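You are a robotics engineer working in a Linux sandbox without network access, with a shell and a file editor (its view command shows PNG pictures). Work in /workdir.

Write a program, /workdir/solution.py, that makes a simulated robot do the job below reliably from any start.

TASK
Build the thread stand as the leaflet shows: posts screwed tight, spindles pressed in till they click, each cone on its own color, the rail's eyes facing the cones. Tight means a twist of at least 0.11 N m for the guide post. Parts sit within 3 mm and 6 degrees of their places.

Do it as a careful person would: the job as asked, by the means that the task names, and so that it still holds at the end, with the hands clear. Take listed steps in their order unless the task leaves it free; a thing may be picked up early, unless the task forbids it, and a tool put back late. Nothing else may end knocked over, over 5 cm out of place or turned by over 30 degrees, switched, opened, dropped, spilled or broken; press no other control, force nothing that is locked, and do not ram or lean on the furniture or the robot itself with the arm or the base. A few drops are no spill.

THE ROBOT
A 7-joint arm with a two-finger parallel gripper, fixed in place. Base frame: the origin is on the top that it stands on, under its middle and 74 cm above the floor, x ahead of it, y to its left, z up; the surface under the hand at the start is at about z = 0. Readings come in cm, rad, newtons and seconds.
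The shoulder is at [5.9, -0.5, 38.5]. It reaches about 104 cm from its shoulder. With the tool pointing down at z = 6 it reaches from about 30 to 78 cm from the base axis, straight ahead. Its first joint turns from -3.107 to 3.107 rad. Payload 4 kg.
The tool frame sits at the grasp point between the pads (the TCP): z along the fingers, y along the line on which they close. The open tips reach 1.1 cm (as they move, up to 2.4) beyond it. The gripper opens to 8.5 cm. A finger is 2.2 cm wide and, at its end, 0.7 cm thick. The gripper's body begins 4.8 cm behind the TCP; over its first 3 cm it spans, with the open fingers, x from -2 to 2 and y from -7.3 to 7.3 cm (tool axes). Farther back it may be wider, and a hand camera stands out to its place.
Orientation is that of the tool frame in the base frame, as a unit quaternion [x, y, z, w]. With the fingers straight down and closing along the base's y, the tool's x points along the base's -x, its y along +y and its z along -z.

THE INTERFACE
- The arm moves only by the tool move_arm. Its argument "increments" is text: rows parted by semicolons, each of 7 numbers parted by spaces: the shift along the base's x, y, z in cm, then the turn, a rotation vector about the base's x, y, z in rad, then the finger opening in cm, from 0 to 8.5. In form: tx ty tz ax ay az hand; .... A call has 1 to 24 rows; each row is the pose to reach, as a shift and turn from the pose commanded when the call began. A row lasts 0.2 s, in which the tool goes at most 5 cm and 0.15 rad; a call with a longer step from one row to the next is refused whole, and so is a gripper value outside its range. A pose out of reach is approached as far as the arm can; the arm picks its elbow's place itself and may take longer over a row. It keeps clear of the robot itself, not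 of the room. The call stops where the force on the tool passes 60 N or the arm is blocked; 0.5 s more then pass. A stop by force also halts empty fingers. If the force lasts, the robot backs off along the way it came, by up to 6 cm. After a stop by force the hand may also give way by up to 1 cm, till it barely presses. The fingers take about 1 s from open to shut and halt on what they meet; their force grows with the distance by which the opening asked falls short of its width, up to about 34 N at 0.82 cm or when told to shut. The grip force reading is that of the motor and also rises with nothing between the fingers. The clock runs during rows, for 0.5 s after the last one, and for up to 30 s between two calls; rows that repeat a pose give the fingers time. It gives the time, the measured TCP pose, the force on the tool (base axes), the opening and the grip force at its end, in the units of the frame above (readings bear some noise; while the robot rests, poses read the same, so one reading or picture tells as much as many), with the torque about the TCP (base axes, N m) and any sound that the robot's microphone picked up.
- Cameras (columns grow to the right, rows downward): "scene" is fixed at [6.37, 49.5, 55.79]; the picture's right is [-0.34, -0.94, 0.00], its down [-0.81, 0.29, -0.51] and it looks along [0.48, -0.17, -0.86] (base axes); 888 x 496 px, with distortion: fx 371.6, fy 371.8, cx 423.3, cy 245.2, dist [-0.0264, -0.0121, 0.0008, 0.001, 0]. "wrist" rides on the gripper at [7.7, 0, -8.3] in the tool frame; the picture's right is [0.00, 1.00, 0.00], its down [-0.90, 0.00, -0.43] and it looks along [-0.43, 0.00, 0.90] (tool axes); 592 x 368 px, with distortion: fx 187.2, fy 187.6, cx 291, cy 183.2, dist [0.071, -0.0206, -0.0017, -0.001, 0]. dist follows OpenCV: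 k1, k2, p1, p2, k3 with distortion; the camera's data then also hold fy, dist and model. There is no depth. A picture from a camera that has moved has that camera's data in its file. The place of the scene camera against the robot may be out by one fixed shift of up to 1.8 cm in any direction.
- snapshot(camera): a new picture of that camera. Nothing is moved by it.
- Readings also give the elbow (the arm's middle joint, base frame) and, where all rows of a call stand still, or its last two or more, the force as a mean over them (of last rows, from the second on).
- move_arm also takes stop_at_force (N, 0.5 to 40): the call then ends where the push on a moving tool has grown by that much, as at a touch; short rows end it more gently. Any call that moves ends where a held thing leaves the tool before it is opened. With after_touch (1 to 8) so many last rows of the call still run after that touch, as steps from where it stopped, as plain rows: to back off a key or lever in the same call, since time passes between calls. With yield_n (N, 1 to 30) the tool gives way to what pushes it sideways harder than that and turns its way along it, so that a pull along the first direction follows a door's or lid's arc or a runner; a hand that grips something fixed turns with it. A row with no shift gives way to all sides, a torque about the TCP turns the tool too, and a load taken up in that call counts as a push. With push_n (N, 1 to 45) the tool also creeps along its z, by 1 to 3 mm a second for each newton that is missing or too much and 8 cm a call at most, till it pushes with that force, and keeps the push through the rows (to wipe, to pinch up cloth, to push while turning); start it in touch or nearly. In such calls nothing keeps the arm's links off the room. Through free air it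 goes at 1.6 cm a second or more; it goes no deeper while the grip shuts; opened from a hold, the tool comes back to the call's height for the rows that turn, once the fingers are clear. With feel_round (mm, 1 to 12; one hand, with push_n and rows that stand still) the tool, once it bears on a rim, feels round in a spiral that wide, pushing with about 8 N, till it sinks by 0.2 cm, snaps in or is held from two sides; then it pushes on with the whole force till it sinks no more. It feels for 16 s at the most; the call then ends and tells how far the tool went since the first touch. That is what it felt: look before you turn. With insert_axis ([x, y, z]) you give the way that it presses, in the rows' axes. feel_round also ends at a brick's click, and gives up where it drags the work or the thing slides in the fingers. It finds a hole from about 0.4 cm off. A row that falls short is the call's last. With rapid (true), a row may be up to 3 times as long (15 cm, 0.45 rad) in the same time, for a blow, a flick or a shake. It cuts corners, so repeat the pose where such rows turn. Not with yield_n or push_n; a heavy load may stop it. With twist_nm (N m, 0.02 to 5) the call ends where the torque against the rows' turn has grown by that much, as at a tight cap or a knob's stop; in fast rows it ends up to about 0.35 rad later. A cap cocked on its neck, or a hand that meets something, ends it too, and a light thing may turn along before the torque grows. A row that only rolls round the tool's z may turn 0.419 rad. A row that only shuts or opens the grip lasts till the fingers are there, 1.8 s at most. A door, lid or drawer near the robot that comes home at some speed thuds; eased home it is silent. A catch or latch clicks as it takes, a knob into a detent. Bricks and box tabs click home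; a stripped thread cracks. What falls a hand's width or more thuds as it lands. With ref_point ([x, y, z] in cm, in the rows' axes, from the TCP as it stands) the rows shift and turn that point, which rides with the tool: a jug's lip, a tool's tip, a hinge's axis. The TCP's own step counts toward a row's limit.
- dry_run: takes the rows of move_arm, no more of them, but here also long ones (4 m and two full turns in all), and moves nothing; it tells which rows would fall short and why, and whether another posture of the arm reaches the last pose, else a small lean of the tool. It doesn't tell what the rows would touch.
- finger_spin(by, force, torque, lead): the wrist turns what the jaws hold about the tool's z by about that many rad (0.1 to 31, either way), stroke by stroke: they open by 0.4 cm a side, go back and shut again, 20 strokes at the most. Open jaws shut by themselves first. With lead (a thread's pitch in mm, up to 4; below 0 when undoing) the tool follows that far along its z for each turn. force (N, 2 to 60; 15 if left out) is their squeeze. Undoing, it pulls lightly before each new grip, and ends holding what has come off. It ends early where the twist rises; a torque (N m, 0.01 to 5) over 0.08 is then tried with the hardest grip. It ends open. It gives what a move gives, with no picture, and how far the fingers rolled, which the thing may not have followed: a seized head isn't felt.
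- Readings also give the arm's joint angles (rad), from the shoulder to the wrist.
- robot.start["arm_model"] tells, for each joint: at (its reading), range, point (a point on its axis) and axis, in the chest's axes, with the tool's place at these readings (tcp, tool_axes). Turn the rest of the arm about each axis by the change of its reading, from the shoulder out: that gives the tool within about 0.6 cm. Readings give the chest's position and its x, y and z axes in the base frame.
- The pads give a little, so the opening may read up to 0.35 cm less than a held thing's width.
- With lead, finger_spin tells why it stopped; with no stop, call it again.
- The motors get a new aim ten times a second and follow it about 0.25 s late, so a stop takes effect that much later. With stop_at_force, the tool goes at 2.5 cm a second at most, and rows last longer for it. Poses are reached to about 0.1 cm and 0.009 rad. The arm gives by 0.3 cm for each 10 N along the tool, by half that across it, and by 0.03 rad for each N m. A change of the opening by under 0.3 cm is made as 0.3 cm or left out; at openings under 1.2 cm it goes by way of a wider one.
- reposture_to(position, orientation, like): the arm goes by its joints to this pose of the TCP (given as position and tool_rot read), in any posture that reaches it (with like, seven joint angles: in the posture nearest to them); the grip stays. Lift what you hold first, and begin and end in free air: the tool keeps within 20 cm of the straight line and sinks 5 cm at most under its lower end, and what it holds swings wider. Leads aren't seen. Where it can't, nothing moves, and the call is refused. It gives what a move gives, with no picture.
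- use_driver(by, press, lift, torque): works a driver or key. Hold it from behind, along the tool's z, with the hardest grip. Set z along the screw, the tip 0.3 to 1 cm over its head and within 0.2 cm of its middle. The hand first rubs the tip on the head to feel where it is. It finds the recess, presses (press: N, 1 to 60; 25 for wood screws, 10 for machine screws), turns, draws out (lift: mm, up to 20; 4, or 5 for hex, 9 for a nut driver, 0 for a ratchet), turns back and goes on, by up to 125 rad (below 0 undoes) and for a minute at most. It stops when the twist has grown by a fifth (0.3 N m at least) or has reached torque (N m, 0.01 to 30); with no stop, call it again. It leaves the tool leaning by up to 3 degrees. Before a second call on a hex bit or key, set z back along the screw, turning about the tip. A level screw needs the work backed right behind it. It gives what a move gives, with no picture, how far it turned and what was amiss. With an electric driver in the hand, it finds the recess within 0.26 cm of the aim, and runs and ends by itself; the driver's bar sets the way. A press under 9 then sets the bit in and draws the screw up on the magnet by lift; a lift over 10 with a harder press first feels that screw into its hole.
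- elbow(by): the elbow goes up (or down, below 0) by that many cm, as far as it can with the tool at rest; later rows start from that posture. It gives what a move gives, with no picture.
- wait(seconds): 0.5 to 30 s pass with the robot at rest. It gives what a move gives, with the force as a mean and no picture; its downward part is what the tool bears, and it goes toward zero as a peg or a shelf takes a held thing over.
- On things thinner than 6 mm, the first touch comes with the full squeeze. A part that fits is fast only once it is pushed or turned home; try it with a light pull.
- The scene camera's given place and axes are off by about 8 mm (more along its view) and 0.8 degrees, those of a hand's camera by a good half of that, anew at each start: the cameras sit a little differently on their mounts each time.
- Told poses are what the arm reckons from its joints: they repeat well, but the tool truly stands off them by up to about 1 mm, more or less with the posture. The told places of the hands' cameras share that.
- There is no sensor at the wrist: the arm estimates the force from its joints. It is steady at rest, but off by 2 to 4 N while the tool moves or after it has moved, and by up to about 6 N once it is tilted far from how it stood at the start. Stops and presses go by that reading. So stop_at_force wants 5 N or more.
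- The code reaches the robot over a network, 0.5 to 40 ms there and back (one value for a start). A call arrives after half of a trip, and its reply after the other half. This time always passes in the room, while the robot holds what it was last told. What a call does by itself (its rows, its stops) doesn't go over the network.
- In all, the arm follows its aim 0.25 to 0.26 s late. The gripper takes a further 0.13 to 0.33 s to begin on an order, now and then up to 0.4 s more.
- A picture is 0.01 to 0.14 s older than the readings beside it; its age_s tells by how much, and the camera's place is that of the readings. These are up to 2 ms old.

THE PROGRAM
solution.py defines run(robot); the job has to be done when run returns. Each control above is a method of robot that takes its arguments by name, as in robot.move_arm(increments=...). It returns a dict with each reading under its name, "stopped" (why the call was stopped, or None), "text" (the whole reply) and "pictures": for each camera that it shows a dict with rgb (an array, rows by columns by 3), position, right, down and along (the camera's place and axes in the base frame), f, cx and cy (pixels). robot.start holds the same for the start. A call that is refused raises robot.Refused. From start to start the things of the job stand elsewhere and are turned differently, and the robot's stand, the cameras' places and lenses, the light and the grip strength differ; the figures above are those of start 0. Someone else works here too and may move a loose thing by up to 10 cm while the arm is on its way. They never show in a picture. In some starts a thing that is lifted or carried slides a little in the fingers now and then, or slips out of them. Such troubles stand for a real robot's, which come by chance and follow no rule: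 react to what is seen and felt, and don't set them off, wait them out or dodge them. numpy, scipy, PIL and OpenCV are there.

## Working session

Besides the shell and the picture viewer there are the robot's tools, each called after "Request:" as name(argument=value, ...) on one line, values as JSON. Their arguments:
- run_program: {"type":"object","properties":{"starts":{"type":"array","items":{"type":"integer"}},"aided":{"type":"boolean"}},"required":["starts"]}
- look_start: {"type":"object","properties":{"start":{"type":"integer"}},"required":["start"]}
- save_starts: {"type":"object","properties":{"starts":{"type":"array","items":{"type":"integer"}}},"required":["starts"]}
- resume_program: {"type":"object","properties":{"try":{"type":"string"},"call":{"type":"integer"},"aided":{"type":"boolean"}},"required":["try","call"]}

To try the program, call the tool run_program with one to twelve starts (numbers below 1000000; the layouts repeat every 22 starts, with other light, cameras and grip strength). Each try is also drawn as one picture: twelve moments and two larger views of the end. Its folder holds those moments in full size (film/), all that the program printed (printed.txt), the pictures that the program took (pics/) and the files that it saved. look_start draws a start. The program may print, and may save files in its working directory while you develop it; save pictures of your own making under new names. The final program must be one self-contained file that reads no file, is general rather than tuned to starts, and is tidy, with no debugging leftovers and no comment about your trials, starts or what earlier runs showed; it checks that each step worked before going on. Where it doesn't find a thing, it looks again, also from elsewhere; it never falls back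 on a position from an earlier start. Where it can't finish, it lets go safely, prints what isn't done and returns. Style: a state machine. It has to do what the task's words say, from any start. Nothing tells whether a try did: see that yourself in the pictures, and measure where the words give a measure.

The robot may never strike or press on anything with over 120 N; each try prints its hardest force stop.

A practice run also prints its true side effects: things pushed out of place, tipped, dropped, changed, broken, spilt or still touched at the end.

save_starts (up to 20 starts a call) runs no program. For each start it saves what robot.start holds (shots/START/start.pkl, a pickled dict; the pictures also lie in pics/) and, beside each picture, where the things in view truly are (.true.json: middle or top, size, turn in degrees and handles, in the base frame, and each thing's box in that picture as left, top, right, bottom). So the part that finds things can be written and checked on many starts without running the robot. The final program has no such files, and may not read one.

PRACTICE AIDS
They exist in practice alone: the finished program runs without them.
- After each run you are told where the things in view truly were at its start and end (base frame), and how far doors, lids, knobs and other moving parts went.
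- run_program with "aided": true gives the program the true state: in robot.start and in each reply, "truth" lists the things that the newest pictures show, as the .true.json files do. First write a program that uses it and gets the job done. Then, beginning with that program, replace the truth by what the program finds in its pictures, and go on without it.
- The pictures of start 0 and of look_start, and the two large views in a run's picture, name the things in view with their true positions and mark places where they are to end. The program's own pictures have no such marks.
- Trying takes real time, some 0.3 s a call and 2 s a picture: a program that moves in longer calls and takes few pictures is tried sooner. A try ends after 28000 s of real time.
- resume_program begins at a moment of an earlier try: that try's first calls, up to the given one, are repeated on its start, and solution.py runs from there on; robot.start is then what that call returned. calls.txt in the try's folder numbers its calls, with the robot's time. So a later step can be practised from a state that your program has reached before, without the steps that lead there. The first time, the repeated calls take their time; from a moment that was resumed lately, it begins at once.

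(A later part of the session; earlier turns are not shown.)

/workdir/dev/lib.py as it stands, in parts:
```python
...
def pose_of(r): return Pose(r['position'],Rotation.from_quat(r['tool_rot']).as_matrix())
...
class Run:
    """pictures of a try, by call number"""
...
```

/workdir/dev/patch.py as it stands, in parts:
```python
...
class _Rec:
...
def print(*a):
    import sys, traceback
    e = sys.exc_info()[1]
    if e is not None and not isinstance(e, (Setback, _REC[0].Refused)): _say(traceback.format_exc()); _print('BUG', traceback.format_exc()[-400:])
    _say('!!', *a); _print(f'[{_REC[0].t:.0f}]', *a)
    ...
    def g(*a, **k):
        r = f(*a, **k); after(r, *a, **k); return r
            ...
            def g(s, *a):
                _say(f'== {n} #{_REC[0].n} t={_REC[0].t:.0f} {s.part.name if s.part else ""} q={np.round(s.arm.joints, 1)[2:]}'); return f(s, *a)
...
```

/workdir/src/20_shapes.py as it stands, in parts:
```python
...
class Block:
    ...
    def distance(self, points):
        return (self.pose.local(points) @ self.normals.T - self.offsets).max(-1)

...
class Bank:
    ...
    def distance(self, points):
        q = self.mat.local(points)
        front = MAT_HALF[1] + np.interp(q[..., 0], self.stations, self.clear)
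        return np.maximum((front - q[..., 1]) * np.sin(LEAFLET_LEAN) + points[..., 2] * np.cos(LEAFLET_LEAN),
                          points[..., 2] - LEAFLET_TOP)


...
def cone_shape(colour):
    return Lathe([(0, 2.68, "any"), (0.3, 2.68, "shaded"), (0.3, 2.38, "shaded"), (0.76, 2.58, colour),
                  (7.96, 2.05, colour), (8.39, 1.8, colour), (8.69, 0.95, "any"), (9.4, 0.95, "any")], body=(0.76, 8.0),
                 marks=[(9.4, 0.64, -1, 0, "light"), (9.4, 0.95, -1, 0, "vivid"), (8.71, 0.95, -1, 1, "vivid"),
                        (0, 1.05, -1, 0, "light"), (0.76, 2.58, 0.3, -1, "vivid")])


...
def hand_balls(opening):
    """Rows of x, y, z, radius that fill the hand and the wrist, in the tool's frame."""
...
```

Request:
run_program(starts=[60,8,44,5,68,69,70,75,76,77,78,80], aided=true)

```text
start 60: the program ran to its end; ended at 657 s after 268 calls; force stops 0; side effects: none; picture: runs/023_start60/film.png
truly, at the start (base frame, cm): thread stand base middle [37.7, 40.2, 3.2], turned 135.0 degrees; quilting cone middle [16.2, 77.4, 6.0], turned -70.0 degrees; quilting cone middle [33.9, 60.4, 6.0], turned 36.0 degrees; quilting cone middle [10.0, 59.6, 6.0], turned -8.0 degrees; thread guide rail middle [40.5, 66.7, 2.0], turned 137.0 degrees; round pincushion middle [21.8, 57.8, 3.4], turned -76.0 degrees; cone spindle middle [62.8, 29.9, 5.6], turned -45.0 degrees; cone spindle middle [57.5, 24.6, 5.6], turned -45.0 degrees; cone spindle middle [52.2, 19.3, 5.6], turned -45.0 degrees; guide post middle [64.9, 19.3, 9.3], turned -45.0 degrees; guide post middle [58.6, 12.9, 9.3], turned -45.0 degrees; thread stand leaflet middle [16.7, 20.7, 13.3], turned 136.0 degrees; thread stand project board middle [40.9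, 43.4, 1.4], turned 135.0 degrees
truly, at the end (base frame, cm): thread stand base middle [37.8, 40.2, 3.2], turned 135.0 degrees; quilting cone middle [47.7, 33.8, 8.6], turned 163.0 degrees; quilting cone middle [41.8, 39.8, 8.6], turned 21.0 degrees; quilting cone middle [36.0, 45.4, 8.6], turned -38.0 degrees; thread guide rail middle [37.6, 35.4, 19.1], turned 135.0 degrees; round pincushion middle [30.1, 50.8, 6.0], turned -76.0 degrees; guide post middle [29.7, 41.9, 11.9], turned 2.0 degrees; guide post middle [44.1, 27.5, 11.9], turned -29.0 degrees; thread stand project board middle [40.9, 43.4, 1.4], turned 135.0 degrees; thread stand leaflet middle [16.7, 20.7, 13.3], turned 136.0 degrees
guide@216 guide@365 spind@412 spind@444 spind@469 pink@500 yello@527 blue@555 pincu@578 rail@651 [657] The thread stand is built.
real 3321s cpu 69s calls 268 robot 657 {'snapshot': 85, 'dry_run': 125, 'move_arm': 1584, 'finger_spin': 1290, 'elbow': 10}

start 8: the program ran to its end; ended at 589 s after 243 calls; force stops 0; side effects: none; picture: runs/023_start8/film.png
truly, at the start (base frame, cm): thread stand base middle [32.8, 45.2, 3.2], turned 136.0 degrees; quilting cone middle [8.4, 71.8, 6.0], turned -8.0 degrees; quilting cone middle [13.4, 49.3, 6.0], turned -127.0 degrees; quilting cone middle [27.9, 79.4, 6.0], turned 175.0 degrees; thread guide rail middle [42.9, 58.3, 2.0], turned 156.0 degrees; round pincushion middle [32.0, 70.7, 3.4], turned 116.0 degrees; cone spindle middle [58.0, 35.2, 5.6], turned -44.0 degrees; cone spindle middle [52.7, 29.9, 5.6], turned -44.0 degrees; cone spindle middle [47.5, 24.5, 5.6], turned -44.0 degrees; guide post middle [60.2, 24.6, 9.3], turned -44.0 degrees; guide post middle [53.9, 18.2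, 9.3], turned -44.0 degrees; thread stand leaflet middle [17.2, 19.0, 13.3], turned 130.0 degrees
truly, at the end (base frame, cm): thread stand base middle [32.8, 45.2, 3.2], turned 136.0 degrees; quilting cone middle [42.8, 39.0, 8.6], turned -50.0 degrees; quilting cone middle [36.9, 44.6, 8.6], turned -142.0 degrees; quilting cone middle [31.0, 50.4, 8.6], turned -126.0 degrees; thread guide rail middle [32.6, 40.4, 19.1], turned 136.0 degrees; round pincushion middle [25.0, 55.6, 6.0], turned 115.0 degrees; guide post middle [24.7, 46.8, 11.9], turned 0.0 degrees; guide post middle [39.3, 32.6, 11.9], turned -29.0 degrees; thread stand project board middle [35.9, 48.4, 1.4], turned 136.0 degrees; thread stand leaflet middle [17.2, 19.0, 13.3], turned 130.0 degrees
guide@214 guide@364 spind@393 spind@422 spind@447 pink@476 yello@504 blue@530 pincu@550 rail@584 [589] The thread stand is built.
real 2908s cpu 68s calls 243 robot 589 {'snapshot': 78, 'dry_run': 100, 'move_arm': 1190, 'elbow': 16, 'finger_spin': 1315}

start 44: the program ran to its end; ended at 641 s after 252 calls; force stops 0; side effects: none; picture: runs/023_start44/film.png
truly, at the start (base frame, cm): thread stand base middle [35.4, 42.0, 3.2], turned -37.0 degrees; quilting cone middle [33.7, 74.4, 6.0], turned -74.0 degrees; quilting cone middle [13.0, 56.8, 6.0], turned 27.0 degrees; quilting cone middle [7.6, 66.3, 6.0], turned 170.0 degrees; thread guide rail middle [57.1, 48.7, 2.0], turned -81.0 degrees; round pincushion middle [13.7, 75.7, 3.4], turned -57.0 degrees; cone spindle middle [63.4, 36.6, 5.6], turned -44.0 degrees; cone spindle middle [58.3, 31.2, 5.6], turned -44.0 degrees; cone spindle middle [53.1, 25.8, 5.6], turned -44.0 degrees; guide post middle [65.8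, 26.1, 9.3], turned -44.0 degrees; guide post middle [59.6, 19.6, 9.3], turned -44.0 degrees; thread stand leaflet middle [14.3, 29.1, 13.3], turned 132.0 degrees; thread stand project board middle [41.2, 49.6, 1.4], turned 136.0 degrees; red cloth weight middle [26.5, -14.2, 5.0], turned -45.0 degrees
truly, at the end (base frame, cm): thread stand base middle [35.4, 42.0, 3.2], turned -37.0 degrees; quilting cone middle [24.6, 46.8, 8.6], turned -60.0 degrees; quilting cone middle [31.2, 41.9, 8.6], turned 13.0 degrees; quilting cone middle [37.9, 37.0, 8.6], turned 125.0 degrees; thread guide rail middle [34.8, 46.8, 19.1], turned -37.0 degrees; round pincushion middle [44.5, 32.7, 6.0], turned -23.0 degrees; cone spindle middle [24.7, 46.9, 6.8], turned -2.0 degrees; guide post middle [43.6, 41.5, 11.9], turned -10.0 degrees; guide post middle [27.3, 53.7, 11.9], turned 2.0 degrees; thread stand leaflet middle [14.3, 29.1, 13.3], turned 132.0 degrees; thread stand project board middle [41.3, 49.6, 1.4], turned 136.0 degrees
guide@225 guide@374 spind@402 spind@433 spind@464 pink@492 yello@520 blue@550 pincu@597 rail@635 [640] The thread stand is built.
real 3220s cpu 68s calls 252 robot 640 {'snapshot': 74, 'dry_run': 110, 'move_arm': 1466, 'finger_spin': 1352, 'elbow': 9}

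start 5: the program ran to its end; ended at 943 s after 478 calls; force stops 0; side effects: none; picture: runs/023_start5/film.png
truly, at the start (base frame, cm): thread stand base middle [40.4, 43.0, 3.2], turned 135.0 degrees; quilting cone middle [21.9, 84.9, 6.0], turned -129.0 degrees; quilting cone middle [19.2, 48.0, 6.0], turned 109.0 degrees; quilting cone middle [36.1, 72.3, 6.0], turned -151.0 degrees; thread guide rail middle [51.8, 54.2, 2.0], turned 135.0 degrees; round pincushion middle [44.6, 70.8, 3.4], turned 144.0 degrees; cone spindle middle [65.4, 32.6, 5.6], turned -45.0 degrees; cone spindle middle [60.1, 27.3, 5.6], turned -45.0 degrees; cone spindle middle [54.7, 22.0, 5.6], turned -45.0 degrees; guide post middle [67.5, 22.0, 9.3], turned -45.0 degrees; guide post middle [61.0, 15.6, 9.3], turned -45.0 degrees; thread stand leaflet middle [14.4, 28.8, 13.3], turned 129.0 degrees
truly, at the end (base frame, cm): thread stand base middle [40.4, 43.0, 3.2], turned 135.0 degrees; quilting cone middle [50.4, 36.5, 8.6], turned 95.0 degrees; quilting cone middle [44.4, 42.5, 8.6], turned 80.0 degrees; quilting cone middle [38.7, 48.3, 8.6], turned -97.0 degrees; thread guide rail middle [40.3, 38.3, 19.1], turned 134.0 degrees; round pincushion middle [32.9, 53.6, 6.0], turned 99.0 degrees; cone spindle middle [50.3, 36.6, 6.8], turned 94.0 degrees; guide post middle [32.4, 44.8, 11.9], turned 0.0 degrees; guide post middle [46.7, 30.3, 11.9], turned -30.0 degrees; thread stand project board middle [43.6, 46.2, 1.4], turned 135.0 degrees; thread stand leaflet middle [14.4, 28.8, 13.3], turned 129.0 degrees
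guide@213 guide@362 [379] carry: the spindle slipped out of the fingers
spind@422 [436] carry: the spindle slipped out of the fingers
spind@694 [727] the spindle has slid in the fingers
[728] carry: the spindle slipped out of the fingers
spind@792 pink@823 yello@852 blue@880 pincu@906 rail@938 [943] The thread stand is built.
real 4315s cpu 122s calls 478 robot 943 {'snapshot': 124, 'dry_run': 183, 'move_arm': 2340, 'finger_spin': 1316, 'elbow': 70}

start 68: the program ran to its end; ended at 698 s after 312 calls; force stops 0; side effects: none; picture: runs/023_start68/film.png
truly, at the start (base frame, cm): thread stand base middle [48.3, 36.3, 3.2], turned 134.0 degrees; quilting cone middle [30.8, 57.1, 6.0], turned 16.0 degrees; quilting cone middle [49.6, 66.6, 6.0], turned -63.0 degrees; quilting cone middle [40.2, 64.9, 6.0], turned 132.0 degrees; thread guide rail middle [64.2, 39.9, 2.0], turned 115.0 degrees; round pincushion middle [24.1, 79.1, 2.2], turned -130.0 degrees; cone spindle middle [73.3, 25.8, 5.6], turned -46.0 degrees; cone spindle middle [68.0, 20.6, 5.6], turned -46.0 degrees; cone spindle middle [62.6, 15.3, 5.6], turned -46.0 degrees; guide post middle [75.3, 15.2, 9.3], turned -46.0 degrees; guide post middle [68.9, 8.9, 9.3], turned -46.0 degrees; thread stand leaflet middle [26.3, 19.5, 13.3], turned 133.0 degrees; thread stand project board middle [51.5, 39.5, 1.4], turned 134.0 degrees
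truly, at the end (base frame, cm): thread stand base middle [48.3, 36.3, 3.2], turned 134.0 degrees; quilting cone middle [58.1, 29.8, 8.6], turned -14.0 degrees; quilting cone middle [52.5, 35.7, 8.6], turned -93.0 degrees; quilting cone middle [46.6, 41.6, 8.6], turned 164.0 degrees; thread guide rail middle [48.2, 31.5, 19.1], turned 134.0 degrees; round pincushion middle [40.7, 46.8, 6.0], turned 50.0 degrees; guide post middle [40.3, 38.1, 11.9], turned -15.0 degrees; guide post middle [54.6, 23.5, 11.9], turned -30.0 degrees; thread stand project board middle [51.5, 39.5, 1.4], turned 134.0 degrees; thread stand leaflet middle [26.3, 19.5, 13.3], turned 133.0 degrees
guide@224 [228] another part is not where it was
guide@379 spind@412 spind@438 spind@483 pink@511 yello@538 blue@564 pincu@649 rail@692 [698] The thread stand is built.
real 3310s cpu 82s calls 312 robot 698 {'snapshot': 96, 'dry_run': 125, 'move_arm': 1574, 'finger_spin': 1274}

start 69: the program ran to its end; ended at 612 s after 246 calls; force stops 0; side effects: none; picture: runs/023_start69/film.png
truly, at the start (base frame, cm): thread stand base middle [36.4, 39.7, 3.2], turned 135.0 degrees; quilting cone middle [29.3, 70.0, 6.0], turned 46.0 degrees; quilting cone middle [6.2, 71.3, 6.0], turned 88.0 degrees; quilting cone middle [23.9, 77.8, 6.0], turned 151.0 degrees; thread guide rail middle [46.9, 54.1, 2.0], turned 174.0 degrees; round pincushion middle [36.0, 66.8, 3.4], turned 24.0 degrees; cone spindle middle [61.5, 29.4, 5.6], turned -45.0 degrees; cone spindle middle [56.2, 24.1, 5.6], turned -45.0 degrees; cone spindle middle [50.8, 18.8, 5.6], turned -45.0 degrees; guide post middle [63.6, 18.8, 9.3], turned -45.0 degrees; guide post middle [57.2, 12.4, 9.3], turned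 -45.0 degrees; thread stand project board middle [39.6, 42.9, 1.4], turned 135.0 degrees; thread stand leaflet middle [13.6, 20.0, 13.3], turned 132.0 degrees
truly, at the end (base frame, cm): thread stand base middle [36.4, 39.7, 3.2], turned 135.0 degrees; quilting cone middle [46.3, 33.3, 8.6], turned -29.0 degrees; quilting cone middle [40.5, 39.2, 8.6], turned 44.0 degrees; quilting cone middle [34.6, 45.0, 8.6], turned -164.0 degrees; thread guide rail middle [36.3, 34.9, 19.1], turned 135.0 degrees; round pincushion middle [28.8, 50.1, 6.0], turned 24.0 degrees; cone spindle middle [46.3, 33.3, 6.8], turned -30.0 degrees; guide post middle [28.3, 41.4, 11.9], turned 1.0 degrees; guide post middle [42.7, 27.0, 11.9], turned -30.0 degrees; thread stand project board middle [39.6, 42.9, 1.4], turned 135.0 degrees; thread stand leaflet middle [13.6, 20.0, 13.3], turned 132.0 degrees
guide@215 guide@357 spind@400 spind@430 spind@455 pink@487 yello@517 blue@543 pincu@564 rail@606 [612] The thread stand is built.
real 3147s cpu 72s calls 246 robot 612 {'snapshot': 78, 'dry_run': 123, 'move_arm': 1408, 'finger_spin': 1296, 'elbow': 10}

start 70: the program ran to its end; ended at 609 s after 246 calls; force stops 0; side effects: none; picture: runs/023_start70/film.png
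truly, at the start (base frame, cm): thread stand base middle [31.8, 44.6, 3.2], turned 135.0 degrees; quilting cone middle [18.4, 77.3, 6.0], turned -115.0 degrees; quilting cone middle [3.8, 66.9, 6.0], turned 141.0 degrees; quilting cone middle [28.3, 63.2, 6.0], turned 134.0 degrees; thread guide rail middle [43.1, 55.9, 2.0], turned 135.0 degrees; round pincushion middle [13.3, 45.8, 3.4], turned -131.0 degrees; cone spindle middle [56.9, 34.3, 5.6], turned -45.0 degrees; cone spindle middle [51.6, 29.0, 5.6], turned -45.0 degrees; cone spindle middle [46.3, 23.7, 5.6], turned -45.0 degrees; guide post middle [59.0, 23.7, 9.3], turned -45.0 degrees; guide post middle [52.7, 17.3, 9.3], turned -45.0 degrees; thread stand project board middle [35.0, 47.7, 1.4], turned 135.0 degrees; thread stand leaflet middle [13.6, 19.6, 13.3], turned 135.0 degrees
truly, at the end (base frame, cm): thread stand base middle [31.8, 44.6, 3.2], turned 135.0 degrees; quilting cone middle [41.7, 38.1, 8.6], turned 123.0 degrees; quilting cone middle [35.9, 44.0, 8.6], turned 96.0 degrees; quilting cone middle [30.1, 49.8, 8.6], turned 118.0 degrees; thread guide rail middle [31.7, 39.8, 19.1], turned 135.0 degrees; round pincushion middle [24.2, 55.1, 6.0], turned -131.0 degrees; guide post middle [23.7, 46.3, 11.9], turned 0.0 degrees; guide post middle [38.2, 31.8, 11.9], turned -30.0 degrees; thread stand project board middle [35.0, 47.7, 1.4], turned 135.0 degrees; thread stand leaflet middle [13.6, 19.6, 13.3], turned 135.0 degrees
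guide@216 guide@367 spind@398 spind@427 spind@455 pink@484 yello@519 blue@543 pincu@567 rail@603 [608] The thread stand is built.
real 2906s cpu 65s calls 246 robot 608 {'snapshot': 85, 'dry_run': 106, 'move_arm': 1222, 'finger_spin': 1263}

start 75: the program ran to its end; ended at 657 s after 287 calls; force stops 0; side effects: none; picture: runs/023_start75/film.png
truly, at the start (base frame, cm): thread stand base middle [37.1, 46.3, 3.2], turned 135.0 degrees; quilting cone middle [17.0, 50.7, 6.0], turned 132.0 degrees; quilting cone middle [9.9, 62.0, 6.0], turned 4.0 degrees; quilting cone middle [33.8, 76.1, 6.0], turned -71.0 degrees; thread guide rail middle [47.9, 61.9, 2.0], turned -40.0 degrees; round pincushion middle [21.4, 62.2, 3.4], turned -144.0 degrees; cone spindle middle [62.2, 36.0, 5.6], turned -45.0 degrees; cone spindle middle [56.9, 30.7, 5.6], turned -45.0 degrees; cone spindle middle [51.6, 25.4, 5.6], turned -45.0 degrees; guide post middle [64.3, 25.4, 9.3], turned -45.0 degrees; guide post middle [57.9, 19.0, 9.3], turned -45.0 degrees; thread stand leaflet middle [16.4, 26.8, 13.3], turned 135.0 degrees; yellow baby t-shirt middle [-26.4, 32.1, 3.6], its own corners (two of the hem, then the upper outer ends) [[-22.0, 31.1, 0.5], [-27.7, 25.5, 0.6], [-32.4, 38.9, 0.5], [-18.8, 35.2, 0.6]], the middle of its top edge [-23.7, 37.1, 1.0], 23% lying open; shallow basket middle [-25.8, 32.2, 3.0], turned -45.0 degrees
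truly, at the end (base frame, cm): thread stand base middle [37.1, 46.3, 3.2], turned 135.0 degrees; quilting cone middle [47.0, 39.9, 8.6], turned 102.0 degrees; quilting cone middle [41.1, 45.7, 8.6], turned -26.0 degrees; quilting cone middle [35.4, 51.5, 8.6], turned -11.0 degrees; thread guide rail middle [37.1, 41.5, 19.1], turned 135.0 degrees; round pincushion middle [29.5, 56.8, 6.0], turned -157.0 degrees; cone spindle middle [47.0, 39.9, 6.8], turned -29.0 degrees; guide post middle [29.1, 48.0, 11.9], turned 1.0 degrees; guide post middle [43.4, 33.5, 11.9], turned -29.0 degrees; thread stand project board middle [40.3, 49.5, 1.4], turned 135.0 degrees; thread stand leaflet middle [16.4, 26.8, 13.3], turned 135.0 degrees
guide@222 guide@372 spind@402 spind@430 spind@459 pink@489 yello@517 blue@544 pincu@566 [613] the rail is not seen where it was
rail@652 [657] The thread stand is built.
real 3097s cpu 71s calls 287 robot 657 {'snapshot': 86, 'dry_run': 112, 'move_arm': 1359, 'finger_spin': 1297, 'elbow': 7}

start 76: the program ran to its end; ended at 619 s after 246 calls; force stops 0; side effects: none; picture: runs/023_start76/film.png
truly, at the start (base frame, cm): thread stand base middle [39.4, 46.0, 3.2], turned 135.0 degrees; quilting cone middle [21.1, 85.5, 6.0], turned -86.0 degrees; quilting cone middle [18.9, 58.7, 6.0], turned -158.0 degrees; quilting cone middle [13.0, 73.9, 6.0], turned -46.0 degrees; thread guide rail middle [46.6, 57.8, 2.0], turned 138.0 degrees; round pincushion middle [30.5, 81.0, 3.4], turned 87.0 degrees; cone spindle middle [64.5, 35.7, 5.6], turned -45.0 degrees; cone spindle middle [59.1, 30.4, 5.6], turned -45.0 degrees; cone spindle middle [53.8, 25.2, 5.6], turned -45.0 degrees; guide post middle [66.6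, 25.1, 9.3], turned -45.0 degrees; guide post middle [60.2, 18.8, 9.3], turned -45.0 degrees; thread stand leaflet middle [24.2, 20.0, 13.3], turned 136.0 degrees; thread stand project board middle [42.6, 49.2, 1.4], turned 135.0 degrees
truly, at the end (base frame, cm): thread stand base middle [39.4, 46.1, 3.2], turned 135.0 degrees; quilting cone middle [49.2, 39.7, 8.6], turned 94.0 degrees; quilting cone middle [43.4, 45.4, 8.6], turned 172.0 degrees; quilting cone middle [37.7, 51.4, 8.6], turned -1.0 degrees; thread guide rail middle [39.2, 41.3, 19.1], turned 135.0 degrees; round pincushion middle [31.8, 56.6, 6.0], turned 12.0 degrees; guide post middle [31.3, 47.8, 11.9], turned 3.0 degrees; guide post middle [45.7, 33.3, 11.9], turned -29.0 degrees; thread stand project board middle [42.6, 49.2, 1.4], turned 135.0 degrees; thread stand leaflet middle [24.2, 20.0, 13.3], turned 136.0 degrees
guide@214 guide@363 spind@398 spind@428 spind@453 pink@490 yello@517 blue@544 pincu@568 rail@613 [619] The thread stand is built.
real 2949s cpu 63s calls 246 robot 619 {'snapshot': 80, 'dry_run': 103, 'move_arm': 1286, 'finger_spin': 1254, 'elbow': 5}

start 77: the program ran to its end; ended at 674 s after 284 calls; force stops 0; side effects: none; picture: runs/023_start77/film.png
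truly, at the start (base frame, cm): thread stand base middle [47.3, 31.6, 3.2], turned 122.0 degrees; quilting cone middle [27.3, 70.5, 6.0], turned 61.0 degrees; quilting cone middle [23.4, 45.1, 6.0], turned -7.0 degrees; quilting cone middle [12.2, 73.9, 2.2], turned 37.0 degrees; thread guide rail middle [55.6, 45.1, 2.0], turned 135.0 degrees; round pincushion middle [36.4, 73.0, 3.4], turned 73.0 degrees; cone spindle middle [69.6, 23.7, 5.6], turned -45.0 degrees; cone spindle middle [64.3, 18.3, 5.6], turned -45.0 degrees; cone spindle middle [59.0, 13.0, 5.6], turned -45.0 degrees; guide post middle [71.8, 13.1, 9.3], turned -45.0 degrees; guide post middle [65.4, 6.7, 9.3], turned -45.0 degrees; red cloth weight middle [30.0, -24.8, 5.0], turned -45.0 degrees; folded baby t-shirt middle [27.7, -27.1, 3.0], turned -44.0 degrees; folded baby t-shirt middle [28.1, -27.5, 1.0], turned -46.0 degrees; blue cloth weight middle [24.9, -29.9, 5.0], turned -45.0 degrees; thread stand leaflet middle [26.5, 14.0, 13.3], turned 135.0 degrees
truly, at the end (base frame, cm): thread stand base middle [47.3, 31.6, 3.2], turned 122.0 degrees; quilting cone middle [55.5, 23.1, 8.6], turned -29.0 degrees; quilting cone middle [51.2, 30.1, 8.6], turned -36.0 degrees; quilting cone middle [46.9, 36.9, 8.6], turned -165.0 degrees; thread guide rail middle [46.1, 26.9, 19.1], turned 122.0 degrees; round pincushion middle [42.2, 43.4, 6.0], turned 3.0 degrees; cone spindle middle [55.5, 23.1, 6.8], turned -29.0 degrees; guide post middle [39.8, 35.0, 11.9], turned -14.0 degrees; guide post middle [50.7, 17.7, 11.9], turned -21.0 degrees; thread stand project board middle [47.6, 37.0, 1.4], turned 135.0 degrees; thread stand leaflet middle [26.5, 14.0, 13.3], turned 135.0 degrees
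guide@216 guide@366 spind@399 spind@428 spind@462 pink@499 yello@526 blue@610 pincu@632 rail@668 [674] The thread stand is built.
real 3034s cpu 75s calls 284 robot 674 {'snapshot': 88, 'dry_run': 112, 'move_arm': 1434, 'finger_spin': 1155}

start 78: the program ran to its end; ended at 603 s after 246 calls; force stops 0; side effects: none; picture: runs/023_start78/film.png
truly, at the start (base frame, cm): thread stand base middle [33.2, 44.6, 3.2], turned 134.0 degrees; quilting cone middle [29.7, 70.1, 6.0], turned -140.0 degrees; quilting cone middle [27.6, 79.1, 6.0], turned -166.0 degrees; quilting cone middle [22.4, 65.3, 6.0], turned -87.0 degrees; thread guide rail middle [39.0, 56.8, 2.0], turned -55.0 degrees; round pincushion middle [9.2, 52.8, 3.4], turned -41.0 degrees; cone spindle middle [58.1, 34.0, 5.6], turned -46.0 degrees; cone spindle middle [52.8, 28.8, 5.6], turned -46.0 degrees; cone spindle middle [47.4, 23.6, 5.6], turned -46.0 degrees; guide post middle [60.1, 23.4, 9.3], turned -46.0 degrees; guide post middle [53.7, 17.1, 9.3], turned -46.0 degrees; thread stand project board middle [36.4, 47.7, 1.4], turned 134.0 degrees; thread stand leaflet middle [17.9, 20.8, 13.3], turned 132.0 degrees
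truly, at the end (base frame, cm): thread stand base middle [33.2, 44.6, 3.2], turned 134.0 degrees; quilting cone middle [43.0, 38.1, 8.6], turned 101.0 degrees; quilting cone middle [37.3, 44.0, 8.6], turned 150.0 degrees; quilting cone middle [31.5, 49.9, 8.6], turned -106.0 degrees; thread guide rail middle [33.0, 39.9, 19.1], turned 134.0 degrees; round pincushion middle [25.7, 55.2, 6.0], turned -60.0 degrees; cone spindle middle [43.0, 38.1, 6.8], turned -30.0 degrees; guide post middle [25.1, 46.4, 11.9], turned -1.0 degrees; guide post middle [39.4, 31.8, 11.9], turned -31.0 degrees; thread stand project board middle [36.4, 47.8, 1.4], turned 134.0 degrees; thread stand leaflet middle [17.9, 20.8, 13.3], turned 132.0 degrees
guide@214 guide@364 spind@395 spind@424 spind@449 pink@478 yello@508 blue@534 pincu@558 rail@598 [603] The thread stand is built.
real 2922s cpu 60s calls 246 robot 603 {'snapshot': 79, 'dry_run': 94, 'move_arm': 1259, 'finger_spin': 1312}

start 80: the program ran to its end; ended at 607 s after 246 calls; force stops 0; side effects: none; picture: runs/023_start80/film.png
truly, at the start (base frame, cm): thread stand base middle [40.9, 36.8, 3.2], turned 129.0 degrees; quilting cone middle [15.0, 64.5, 6.0], turned -73.0 degrees; quilting cone middle [24.5, 55.9, 6.0], turned 168.0 degrees; quilting cone middle [18.8, 82.3, 6.0], turned 24.0 degrees; thread guide rail middle [49.6, 51.0, 2.0], turned 135.0 degrees; round pincushion middle [22.7, 68.0, 3.4], turned -128.0 degrees; cone spindle middle [63.2, 29.3, 5.6], turned -45.0 degrees; cone spindle middle [57.9, 24.0, 5.6], turned -45.0 degrees; cone spindle middle [52.5, 18.8, 5.6], turned -45.0 degrees; guide post middle [65.2, 18.7, 9.3], turned -45.0 degrees; guide post middle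 [58.8, 12.3, 9.3], turned -45.0 degrees; thread stand leaflet middle [13.6, 22.0, 13.3], turned 136.0 degrees; thread stand project board middle [41.4, 42.9, 1.4], turned 135.0 degrees
truly, at the end (base frame, cm): thread stand base middle [40.9, 36.8, 3.2], turned 129.0 degrees; quilting cone middle [50.0, 29.5, 8.6], turned -118.0 degrees; quilting cone middle [44.8, 35.8, 8.6], turned 123.0 degrees; quilting cone middle [39.6, 42.2, 8.6], turned 84.0 degrees; thread guide rail middle [40.3, 32.1, 19.1], turned 129.0 degrees; round pincushion middle [34.4, 48.0, 6.0], turned -143.0 degrees; guide post middle [33.1, 39.4, 11.9], turned -1.0 degrees; guide post middle [45.9, 23.5, 11.9], turned -30.0 degrees; thread stand project board middle [41.4, 42.9, 1.4], turned 135.0 degrees; thread stand leaflet middle [13.6, 22.0, 13.3], turned 136.0 degrees
guide@216 guide@364 spind@401 spind@431 spind@455 pink@485 yello@512 blue@542 pincu@565 rail@602 [607] The thread stand is built.
real 3008s cpu 69s calls 246 robot 607 {'snapshot': 77, 'dry_run': 106, 'move_arm': 1328, 'finger_spin': 1260, 'elbow': 8}
```

```bash
cd /workdir; python3 dev/ends.py 023 2>&1 | cut -c1-220 | tail -14; grep -c "== gauge" runs/023*/trace.txt | tr '\n' ' '; awk '/slipped/{c++} c==2' runs/023_start5/trace.txt | grep -v "^   base\|== choose" | cut -c1-175 | head -150
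```

```text
023_start44 spin +0.02 +0.02 z6.8 t0 | spin +0.03 +0.05 z6.8 t0 | spin -0.04 +0.02 z6.8 t0 | post z11.9 | post z11.9 | cone +0.00 -0.12 z8.6 t0 | cone +0.01 -0.09 z8.6 t0 | cone +0.10 +0.00 z8.6 t0 | pinc +0.02 +0.01 z6.
023_start5 spin -0.01 +0.03 z6.8 t0 | spin -0.02 +0.09 z6.8 t0 | spin -0.03 +0.01 z6.8 t0 | post z11.9 | post z11.9 | cone -0.16 +0.03 z8.6 t0 | cone +0.12 +0.09 z8.6 t0 | cone +0.04 +0.08 z8.6 t0 | pinc -0.05 -0.02 z6.0
023_start60 spin -0.06 +0.02 z6.8 t0 | spin -0.07 +0.02 z6.8 t0 | spin -0.08 +0.02 z6.8 t0 | post z11.9 | post z11.9 | cone -0.06 +0.02 z8.6 t0 | cone +0.14 -0.05 z8.6 t0 | cone -0.01 +0.09 z8.6 t0 | pinc +0.04 -0.06 z6.
023_start68 spin +0.04 -0.03 z6.8 t0 | spin +0.04 +0.06 z6.8 t0 | spin +0.03 -0.00 z6.8 t0 | post z11.9 | post z11.9 | cone +0.04 +0.11 z8.6 t0 | cone -0.03 -0.02 z8.6 t0 | cone +0.10 +0.07 z8.6 t0 | pinc +0.00 +0.15 z6.
023_start69 spin -0.06 +0.02 z6.8 t0 | spin -0.07 +0.02 z6.8 t0 | spin -0.08 +0.02 z6.8 t0 | post z11.9 | post z11.9 | cone -0.06 +0.02 z8.6 t0 | cone -0.00 -0.05 z8.6 t0 | cone +0.06 +0.02 z8.6 t0 | pinc -0.17 +0.01 z6.
023_start70 spin +0.01 +0.02 z6.8 t0 | spin +0.00 +0.02 z6.8 t0 | spin -0.01 +0.02 z6.8 t0 | post z11.9 | post z11.9 | cone -0.06 +0.09 z8.6 t0 | cone +0.00 +0.02 z8.6 t0 | cone -0.01 +0.02 z8.6 t0 | pinc -0.03 -0.06 z6.
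023_start75 spin +0.06 -0.04 z6.8 t0 | spin +0.05 +0.02 z6.8 t0 | spin +0.04 +0.08 z6.8 t0 | post z11.9 | post z11.9 | cone +0.06 -0.04 z8.6 t0 | cone +0.12 +0.09 z8.6 t0 | cone +0.04 +0.08 z8.6 t0 | pinc +0.02 +0.06 z6.
023_start76 spin -0.00 -0.04 z6.8 t0 | spin -0.01 -0.02 z6.8 t0 | spin -0.02 +0.01 z6.8 t0 | post z11.9 | post z11.9 | cone +0.07 +0.03 z8.6 t0 | cone -0.01 +0.13 z8.6 t0 | cone +0.05 -0.06 z8.6 t0 | pinc -0.04 -0.04 z6.
023_start77 spin -0.00 +0.08 z6.8 t0 | spin +0.00 -0.01 z6.8 t0 | spin -0.03 +0.03 z6.8 t0 | post z11.9 | post z11.9 | cone -0.00 +0.08 z8.6 t0 | cone +0.00 -0.01 z8.6 t0 | cone -0.16 +0.00 z8.6 t0 | pinc -0.10 +0.01 z6.
023_start78 spin -0.03 +0.04 z6.8 t0 | spin -0.03 -0.02 z6.8 t0 | spin +0.03 -0.00 z6.8 t0 | post z11.9 | post z11.9 | cone -0.03 +0.04 z8.6 t0 | cone -0.03 -0.02 z8.6 t0 | cone +0.03 -0.00 z8.6 t0 | pinc -0.06 -0.07 z6.
023_start8 spin -0.02 -0.01 z6.8 t0 | spin -0.03 +0.02 z6.8 t0 | spin -0.03 +0.05 z6.8 t0 | post z11.9 | post z11.9 | cone -0.02 -0.01 z8.6 t0 | cone -0.10 +0.09 z8.6 t0 | cone -0.03 +0.05 z8.6 t0 | pinc -0.05 +0.00 z6.0
023_start80 spin -0.03 +0.05 z6.8 t0 | spin +0.00 +0.09 z6.8 t0 | spin -0.02 +0.05 z6.8 t0 | post z11.9 | post z11.9 | cone +0.11 +0.06 z8.6 t0 | cone +0.06 +0.16 z8.6 t0 | cone +0.10 +0.20 z8.6 t0 | pinc -0.06 +0.11 z6.
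runs/023_start44/trace.txt:0 runs/023_start5/trace.txt:0 runs/023_start60/trace.txt:0 runs/023_start68/trace.txt:0 runs/023_start69/trace.txt:0 runs/023_start70/trace.txt:0 runs/023_start75/trace.txt:0 runs/023_start76/trace.txt:0 runs/023_start77/trace.txt:0 runs/023_start78/trace.txt:0 runs/023_start8/trace.txt:0 runs/023_start80/trace.txt:0 !! carry: the spindle slipped out of the fingers
== recover #128 t=436 spindle q=[ 0.1  1.1 -0.1  1.  -0.5]
== let_down #128 t=436 spindle q=[ 0.1  1.1 -0.1  1.  -0.5]
== inspect #130 t=438 spindle q=[ 0.1  1.1 -0.1  1.  -0.5]
   measure #137 spindle q=0.00 at [58.87 35.26  5.45] err [-0.13  4.76  3.45] tilt 0.0/94
   search spindle True at [59.13 30.58  1.99] err [ 0.13  0.08 -0.01] tilt 93.5/94 yaw -152.3/121.0
   measure #140 spindle q=0.74 at [59.11 30.57  2.  ] err [0.11 0.07 0.  ] tilt 93.6/94 yaw -152.4/121.0
== inspect #140 t=446 spindle q=[ 0.1  1.  -0.2  1.3 -0.6]
   measure #146 spindle q=0.59 at [47.83 49.73  3.06] err [ 0.13  0.03 -0.04] tilt 108.3/110 yaw 59.5/-2.0
   search spindle True at [47.83 49.73  3.06] err [ 0.13  0.03 -0.04] tilt 108.3/110 yaw 59.5/-2.0
   measure #149 spindle q=0.57 at [47.83 49.73  3.07] err [ 0.13  0.03 -0.03] tilt 108.6/110 yaw 59.8/-2.0
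   search spindle True at [47.83 49.73  3.07] err [ 0.13  0.03 -0.03] tilt 108.6/110 yaw 59.8/-2.0
   #150 elbow {'by': 15} [40.57, 55.89, 10.11] F [-0.8, -0.4, 1.6] w 8.48   
== make_plan #150 t=461 spindle q=[ 0.5  0.6  0.1  1.4 -1.9]
== shove #150 t=461 spindle q=[ 0.5  0.6  0.1  1.4 -1.9]
   stroke [44.69 44.35  6.55] by [2.01 3.46 0.  ] veer 0 turn -90 tilt 0 roll -79
   #154 move_a {'stop_a': 10} [44.66, 44.32, 6.5] F [-0.9, -2.1, 1.5] w 0.0   
   #155 move_a {'stop_a': 10} [45.37, 45.53, 6.53] F [-0.6, -2.3, 0.7] w 0.0   
   #156 move_a {'stop_a': 10} [47.36, 48.97, 6.53] F [-1.6, -2.9, 0.1] w 0.0   
== inspect #158 t=478 spindle q=[ 0.2  1.1 -0.2  1.  -1.3]
   measure #165 spindle q=-0.05 at [49.   51.37  3.16] err [0.6  1.37 1.16] tilt 110.0/94 yaw 79.8/-14.0
   search spindle True at [48.44 49.58  2.04] err [ 0.04 -0.42  0.04] tilt 93.4/94 yaw 76.5/-14.0
   measure #169 spindle q=0.62 at [48.42 49.5   2.07] err [ 0.02 -0.5   0.07] tilt 93.5/94 yaw 76.6/-14.0
== make_plan #169 t=494 spindle q=[-0.2  1.1  0.4  1.   1.7]
   plan roll 25 tilt 3 hold [0.   1.92 5.  ] -> seated False [15.64 61.85  2.29] roll 89 tilt 4
== approach #169 t=494 spindle q=[-0.2  1.1  0.4  1.   1.7]
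   measure #173 spindle q=0.61 at [48.54 49.99  2.05] err [ 0.14 -0.01  0.05] tilt 93.7/94 yaw 75.8/-14.0
== grip #173 t=504 spindle q=[0.  0.8 0.  1.2 0.4]
   #175 move_a {'stop_a': 12} [48.69, 50.95, 3.87] F [-0.7, -0.7, -0.2] w 2.84   
== lift #176 t=508 spindle q=[0.  0.8 0.  1.1 0.4]
   held #178 q=0.92 slid [-0.02  0.09 -0.02] [-0.    0.01  0.03] at [48.53 49.95  6.54] err [ 0.13 -0.05 -0.06] tilt 93.7/93 yaw 75.8/-15.0
== carry #178 t=510 spindle q=[ 0.   0.8 -0.   1.2  0.4]
== put_down #181 t=517 spindle q=[-0.3  1.1  0.4  0.9  1.4]
   held #182 q=0.84 slid [-0.17  0.05 -0.07] [-0.    0.37  0.08] at [11.62 61.89  3.93] err [0.12 0.09 0.03] tilt 93.3/93 yaw 179.7/89.0
   #184 move_a {'stop_a': 7} [10.45, 61.9, 3.84] F [1.1, -1.7, 1.7] w 0.97 stopped in row 10: the force on the tool changed by as much   
== inspect #186 t=523 spindle q=[-0.3  1.1  0.4  0.9  1.4]
   measure #193 spindle q=0.85 at [11.58 61.96  2.01] err [0.18 0.06 0.01] tilt 93.4/93 yaw -179.5/90.0
   measure #196 spindle q=0.87 at [11.58 61.96  1.99] err [ 0.18  0.06 -0.01] tilt 93.5/93 yaw -179.6/90.0
== inspect #196 t=534 spindle q=[-0.   0.8  0.   1.4 -0. ]
   measure #202 spindle q=0.71 at [59.09 30.58  2.02] err [0.09 0.08 0.02] tilt 93.6/94 yaw -152.5/121.0
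   measure #205 spindle q=0.68 at [59.09 30.59  2.02] err [0.09 0.09 0.02] tilt 93.6/94 yaw -152.5/121.0
   #206 elbow {'by': 15} [54.38, 38.76, 9.11] F [0.3, -0.1, 1.6] w 8.53   
== make_plan #206 t=548 spindle q=[ 0.1  0.8  0.5  1.3 -2.2]
== shove #206 t=548 spindle q=[ 0.1  0.8  0.5  1.3 -2.2]
   stroke [53.5  27.4   3.95] by [3.33 2.21 0.  ] veer 0 turn -90 tilt 0 roll -86
   #210 move_a {'stop_a': 10} [53.46, 27.36, 3.91] F [0.9, -0.7, 0.0] w 0.0   
   #211 move_a {'stop_a': 10} [54.51, 28.06, 3.92] F [-1.9, -2.4, -1.4] w 0.0   
   #212 move_a {'stop_a': 10} [57.89, 30.3, 4.08] F [-1.3, -3.6, 2.3] w 0.0   
== inspect #214 t=571 spindle q=[-0.2  1.3  0.2  0.8 -1.7]
   measure #221 spindle q=0.68 at [62.08 32.58  2.02] err [ 0.08 -0.02  0.02] tilt 93.5/94 yaw -142.1/142.0
   measure #224 spindle q=0.69 at [62.07 32.6   1.99] err [ 0.07 -0.   -0.01] tilt 93.4/94 yaw -142.1/142.0
== make_plan #224 t=580 spindle q=[ 0.1  0.6  0.4  1.4 -2.1]
== shove #224 t=580 spindle q=[ 0.1  0.6  0.4  1.4 -2.1]
   stroke [56.6  29.03  3.95] by [5.04 4.86 0.  ] veer -0 turn -90 tilt 0 roll -76
   #228 move_a {'stop_a': 10} [56.58, 28.95, 3.9] F [1.5, -1.6, 0.5] w 0.0   
   #229 move_a {'stop_a': 10} [57.5, 29.84, 3.89] F [-1.5, -2.0, 0.3] w 0.0   
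   #230 move_a {'stop_a': 10} [62.52, 34.78, 3.94] F [-0.6, -3.2, -1.0] w 0.0   
== inspect #232 t=599 spindle q=[-0.3  0.9  0.3  1.  -1.5]
   measure #239 spindle q=0.77 at [67.17 36.91  2.03] err [0.07 0.01 0.03] tilt 93.5/93 yaw -143.4/144.0
   measure #242 spindle q=0.78 at [67.19 36.88  1.96] err [ 0.09 -0.02 -0.04] tilt 93.4/93 yaw -143.4/144.0
== make_plan #242 t=608 spindle q=[-0.3  0.4  0.1  1.4 -1.5]
   plan roll 5 tilt 3 hold [0.   1.87 2.3 ] -> seated False [25.5  57.52  2.29] roll -79 tilt 4
== approach #242 t=608 spindle q=[-0.3  0.4  0.1  1.4 -1.5]
   measure #246 spindle q=0.80 at [67.2  36.91  2.03] err [0.1  0.01 0.03] tilt 93.8/93 yaw -143.5/144.0
== grip #246 t=617 spindle q=[-0.4  0.5  0.4  1.2 -0. ]
   #248 move_a {'stop_a': 12} [68.52, 37.9, 3.98] F [1.8, -0.3, 2.5] w 3.36   
== lift #249 t=622 spindle q=[-0.3  0.5  0.4  1.2 -0. ]
   held #251 q=0.94 slid [ 0.05  0.06 -0.04] [-0.   -0.38  0.12] at [67.21 36.74  5.52] err [0.11 0.04 0.02] tilt 93.3/93 yaw -143.5/143.0
== carry #251 t=623 spindle q=[-0.4  0.5  0.4  1.2 -0. ]
== put_down #254 t=631 spindle q=[-0.2  1.3  0.3  0.8 -1.5]
   held #255 q=0.92 slid [ 0.04 -0.05 -0.03] [ 0.   -0.32  0.16] at [21.38 57.5   3.86] err [ 0.08 -0.   -0.04] tilt 92.9/93 yaw -179.9/104.0
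   #257 move_a {'stop_a': 7} [23.09, 57.39, 3.96] F [0.0, -0.1, 0.4] w 1.55 stopped in row 10: the force on the tool changed by as much   
== inspect #259 t=637 spindle q=[-0.2  1.3  0.3  0.8 -1.5]
   measure #266 spindle q=0.80 at [21.43 57.43  2.01] err [0.13 0.03 0.01] tilt 93.7/93 yaw -180.0/107.0
   measure #269 spindle q=0.83 at [21.42 57.43  2.01] err [0.12 0.03 0.01] tilt 93.8/93 yaw -179.9/107.0
== make_plan #269 t=647 spindle q=[-0.5  1.   0.5  1.3 -0.3]
   plan roll -141 tilt 52 hold [0.   1.94 5.95] -> seated True [44.58 42.48  2.68] roll -42 tilt 42
== approach #269 t=647 spindle q=[-0.5  1.   0.5  1.3 -0.3]
   measure #273 spindle q=0.72 at [21.35 57.46  2.03] err [0.05 0.06 0.03] tilt 93.4/93 yaw -179.9/107.0
== grip #273 t=655 spindle q=[ 0.1  1.2  0.9  1.2 -2.4]
   #275 move_a {'stop_a': 12} [19.46, 57.43, 3.85] F [-1.0, 0.0, -0.1] w 2.84   
== lift #276 t=660 spindle q=[ 0.1  1.2  0.9  1.1 -2.4]
   held #278 q=0.88 slid [ 0.03 -0.03  0.01] [ 0.   -0.02  0.01] at [21.37 57.44  4.06] err [ 0.07  0.04 -0.04] tilt 93.4/93 yaw 179.8/105.0
== carry #278 t=660 spindle q=[ 0.1  1.2  0.9  1.1 -2.4]
== align #280 t=667 spindle q=[-0.6  0.5  0.1  1.7 -0.9]
   held #281 q=0.85 slid [ 0.05 -0.02 -0.13] [-0.    0.29  0.02] at [44.67 42.45  9.9 ] err [ 0.07 -0.05  0.  ] tilt 0.4/1
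== sink #282 t=668 spindle q=[-0.6  0.5  0.1  1.7 -0.9]
   #283 move_a {'stop_a': 9} [46.35, 41.97, 8.59] F [2.1, -3.3, 0.8] w 0.97 stopped in row 10: the force on the tool changed by as much   
   sunk -> release h=-1.17 off [0.05 0.  ]
== release #283 t=671 spindle q=[-0.6  0.5  0.1  1.7 -0.9]
== verify #286 t=673 spindle q=[-0.6  0.3  0.1  1.8 -0.9]
   measure #286 spindle q=0.61 at [44.62 42.46  6.79] err [ 0.12 -0.04 -0.11] tilt 0.0/0
   seated True off [0.02 0.  ]
   #287 elbow {'by': 15} [48.61, 41.35, 11.12] F [0.3, -3.5, -3.3] w 2.28   
== make_plan #287 t=675 spindle q=[-0.   0.4 -0.5  1.8 -0.8]
   plan roll -48 tilt 0 hold [0.   0.   5.95] None
== approach #287 t=675 spindle q=[-0.   0.4 -0.5  1.8 -0.8]
   measure #291 spindle q=0.55 at [44.58 42.48  6.8 ] err [ 0.08 -0.02 -0.1 ] tilt 0.2/0
== grip #291 t=680 spindle q=[ 0.2  1.3 -0.2  0.9 -0.7]
   #293 move_a {'stop_a': 12} [44.59, 42.44, 8.57] F [1.2, -2.6, 1.8] w 2.76   
== sink #294 t=685 spindle q=[ 0.2  1.4 -0.2  0.8 -0.7]
   #295 move_a {'stop_a': 9} [44.6, 42.44, 8.57] F [0.4, -2.9, 1.9] w 0.99 stopped in row 4: the force on the tool changed by as much a  
   sunk -> press h=-1.26 off [-0.02  0.02]
== press #295 t=687 spindle q=[ 0.2  1.4 -0.2  0.8 -0.7]
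   #296 move_a {} [44.61, 42.45, 8.56] F [-1.3, -4.8, 8.8] w 0.99   
   #297 move_a {} [44.6, 42.45, 8.55] F [-1.6, -5.5, 13.4] w 0.99   
   #298 move_a {} [44.6, 42.45, 8.54] F [-2.9, -6.9, 18.5] w 0.99   
   #299 move_a {} [44.59, 42.42, 8.44] F [-3.3, -8.4, 24.1] w 0.99  snap 
== release #300 t=691 spindle q=[ 0.2  1.4 -0.2  0.8 -0.7]
== verify #303 t=694 spindle q=[ 0.2  1.4 -0.2  0.9 -0.7]
   measure #303 spindle q=0.61 at [44.67 42.46  6.79] err [ 0.17  0.06 -0.01] tilt 0.2/0
   seated True off [-0.04 -0.02]
== accept #303 t=694 spindle q=[ 0.2  1.4 -0.2  0.9 -0.7]
== inspect #303 t=694 spindle q=[ 0.2  1.4 -0.2  0.9 -0.7]
   measure #310 spindle q=0.81 at [11.57 61.99  2.01] err [0.17 0.09 0.01] tilt 93.4/93 yaw -179.6/90.0
   measure #313 spindle q=0.84 at [11.58 61.99  2.01] err [0.18 0.09 0.01] tilt 93.5/93 yaw -179.6/90.0
   missing yellow cone at [19.33 48.07  6.03] err [-0.07 -2.93  0.03] tilt 0.0/0
   search yellow cone True at [19.56 51.05  5.98] err [ 0.16  0.05 -0.02] tilt 0.0/0
   #314 elbow {'by': 15} [11.44, 60.91, 13.73] F [2.1, -3.2, 0.0] w 8.48   
== make_plan #314 t=713 spindle q=[-0.2  0.8  0.1  1.4 -0.1]
   plan roll -133 tilt 51 hold [0.   1.93 5.95] -> seated True [50.37 36.61  2.68] roll -43 tilt 42
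== approach #314 t=713 spindle q=[-0.2  0.8  0.1  1.4 -0.1]
   measure #318 spindle q=0.80 at [11.54 61.99  2.03] err [0.14 0.09 0.03] tilt 93.4/93 yaw -179.5/90.0
== grip #318 t=721 spindle q=[-0.2  0.8  1.   1.5 -2.3]
   #320 move_a {'stop_a': 12} [9.62, 61.97, 3.8] F [-2.0, -0.3, 0.6] w 2.84   
== lift #321 t=726 spindle q=[-0.1  0.9  1.   1.4 -2.4]
   held #323 q=0.79 slid [-1.42 -0.08  0.49] [ 0.02 -4.12  0.  ] at [11.01 62.13  2.56] err [ 0.01 -0.07  0.46] tilt 89.4/93 yaw -179.7/89.0
!! the spindle has slid in the fingers
== carry #323 t=727 spindle q=[-0.2  0.9  1.   1.4 -2.4]
   #324 move_a {} [9.59, 61.98, 5.8] F [-0.1, -0.9, -1.5] w 0.0 stopped in row 1: the held thing left the tool; the commande  
```

```bash
cd /workdir && python3 - <<'E'
exec(open('dev/lib.py').read())
R=Run('023_start5'); last=None
for n,(name,kw,r) in enumerate(R.L):
    if not isinstance(r,dict): continue
    c=[t['centre'] for t in r.get('truth') or [] if t['name']=='quilting cone' and abs(t['centre'][0]-19.3)<2 and t['centre'][1]<56]
    if c and (last is None or c[0]!=last[1]): print(n,name,R.calls.get(n),c[0],'prev seen',last and last[0])
    if c: last=(n,c[0])
for n in range(255,314):
    name,kw,r=R.L[n]
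    if isinstance(r,dict) and 'position' in r and name!='snapshot':
        P=pose_of(r); b=hand_balls(r['grip_width']); g=(cone_shape('yellow').distance(P(b[:,:3])-[19.3,48.0,1.3])-b[:,3])
        if g.min()<4: print(n,name,r['position'],P.axis,round(g.min(),2),b[g.argmin()],r['contact_force'])
E
```

```text
0 start None [19.2, 48.0, 6.0] prev seen None
268 move_arm (647.1, 'move_arm') [19.4, 51.0, 6.0] prev seen 267
398 move_arm (837.0, 'move_arm') [19.3, 50.9, 8.0] prev seen 397
400 dry_run (837.6, 'dry_run') [19.3, 50.9, 7.9] prev seen 399
256 move_arm [23.07, 57.45, 5.76] [ 0.068 -0.012 -0.998] 2.55 [-0.8    4.587 -5.054  1.3  ] [0.4, -0.7, -0.8]
257 move_arm [23.09, 57.39, 3.96] [ 0.068 -0.01  -0.998] 2.16 [-0.8    4.587 -5.054  1.3  ] [0.0, -0.1, 0.4]
258 move_arm [23.09, 57.38, 3.96] [ 0.068 -0.01  -0.998] 1.87 [-0.8    4.91  -5.089  1.3  ] [0.1, 0.1, -0.1]
259 move_arm [22.87, 57.43, 6.48] [ 0.068 -0.008 -0.998] 2.54 [-0.8    4.91  -5.089  1.3  ] [2.0, -0.8, -2.6]
275 move_arm [19.46, 57.43, 3.85] [ 0.786 -0.008 -0.618] 2.2 [ 0.8    4.91  -5.089  1.3  ] [-1.0, 0.0, -0.1]
276 move_arm [19.44, 57.45, 3.87] [ 0.782 -0.004 -0.623] 2.56 [ 0.8    4.442 -5.05   1.3  ] [0.0, 0.1, -0.2]
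277 move_arm [19.43, 57.42, 5.88] [ 0.782 -0.004 -0.623] 2.68 [ 0.8    4.442 -5.05   1.3  ] [-0.8, 0.5, -2.1]
```

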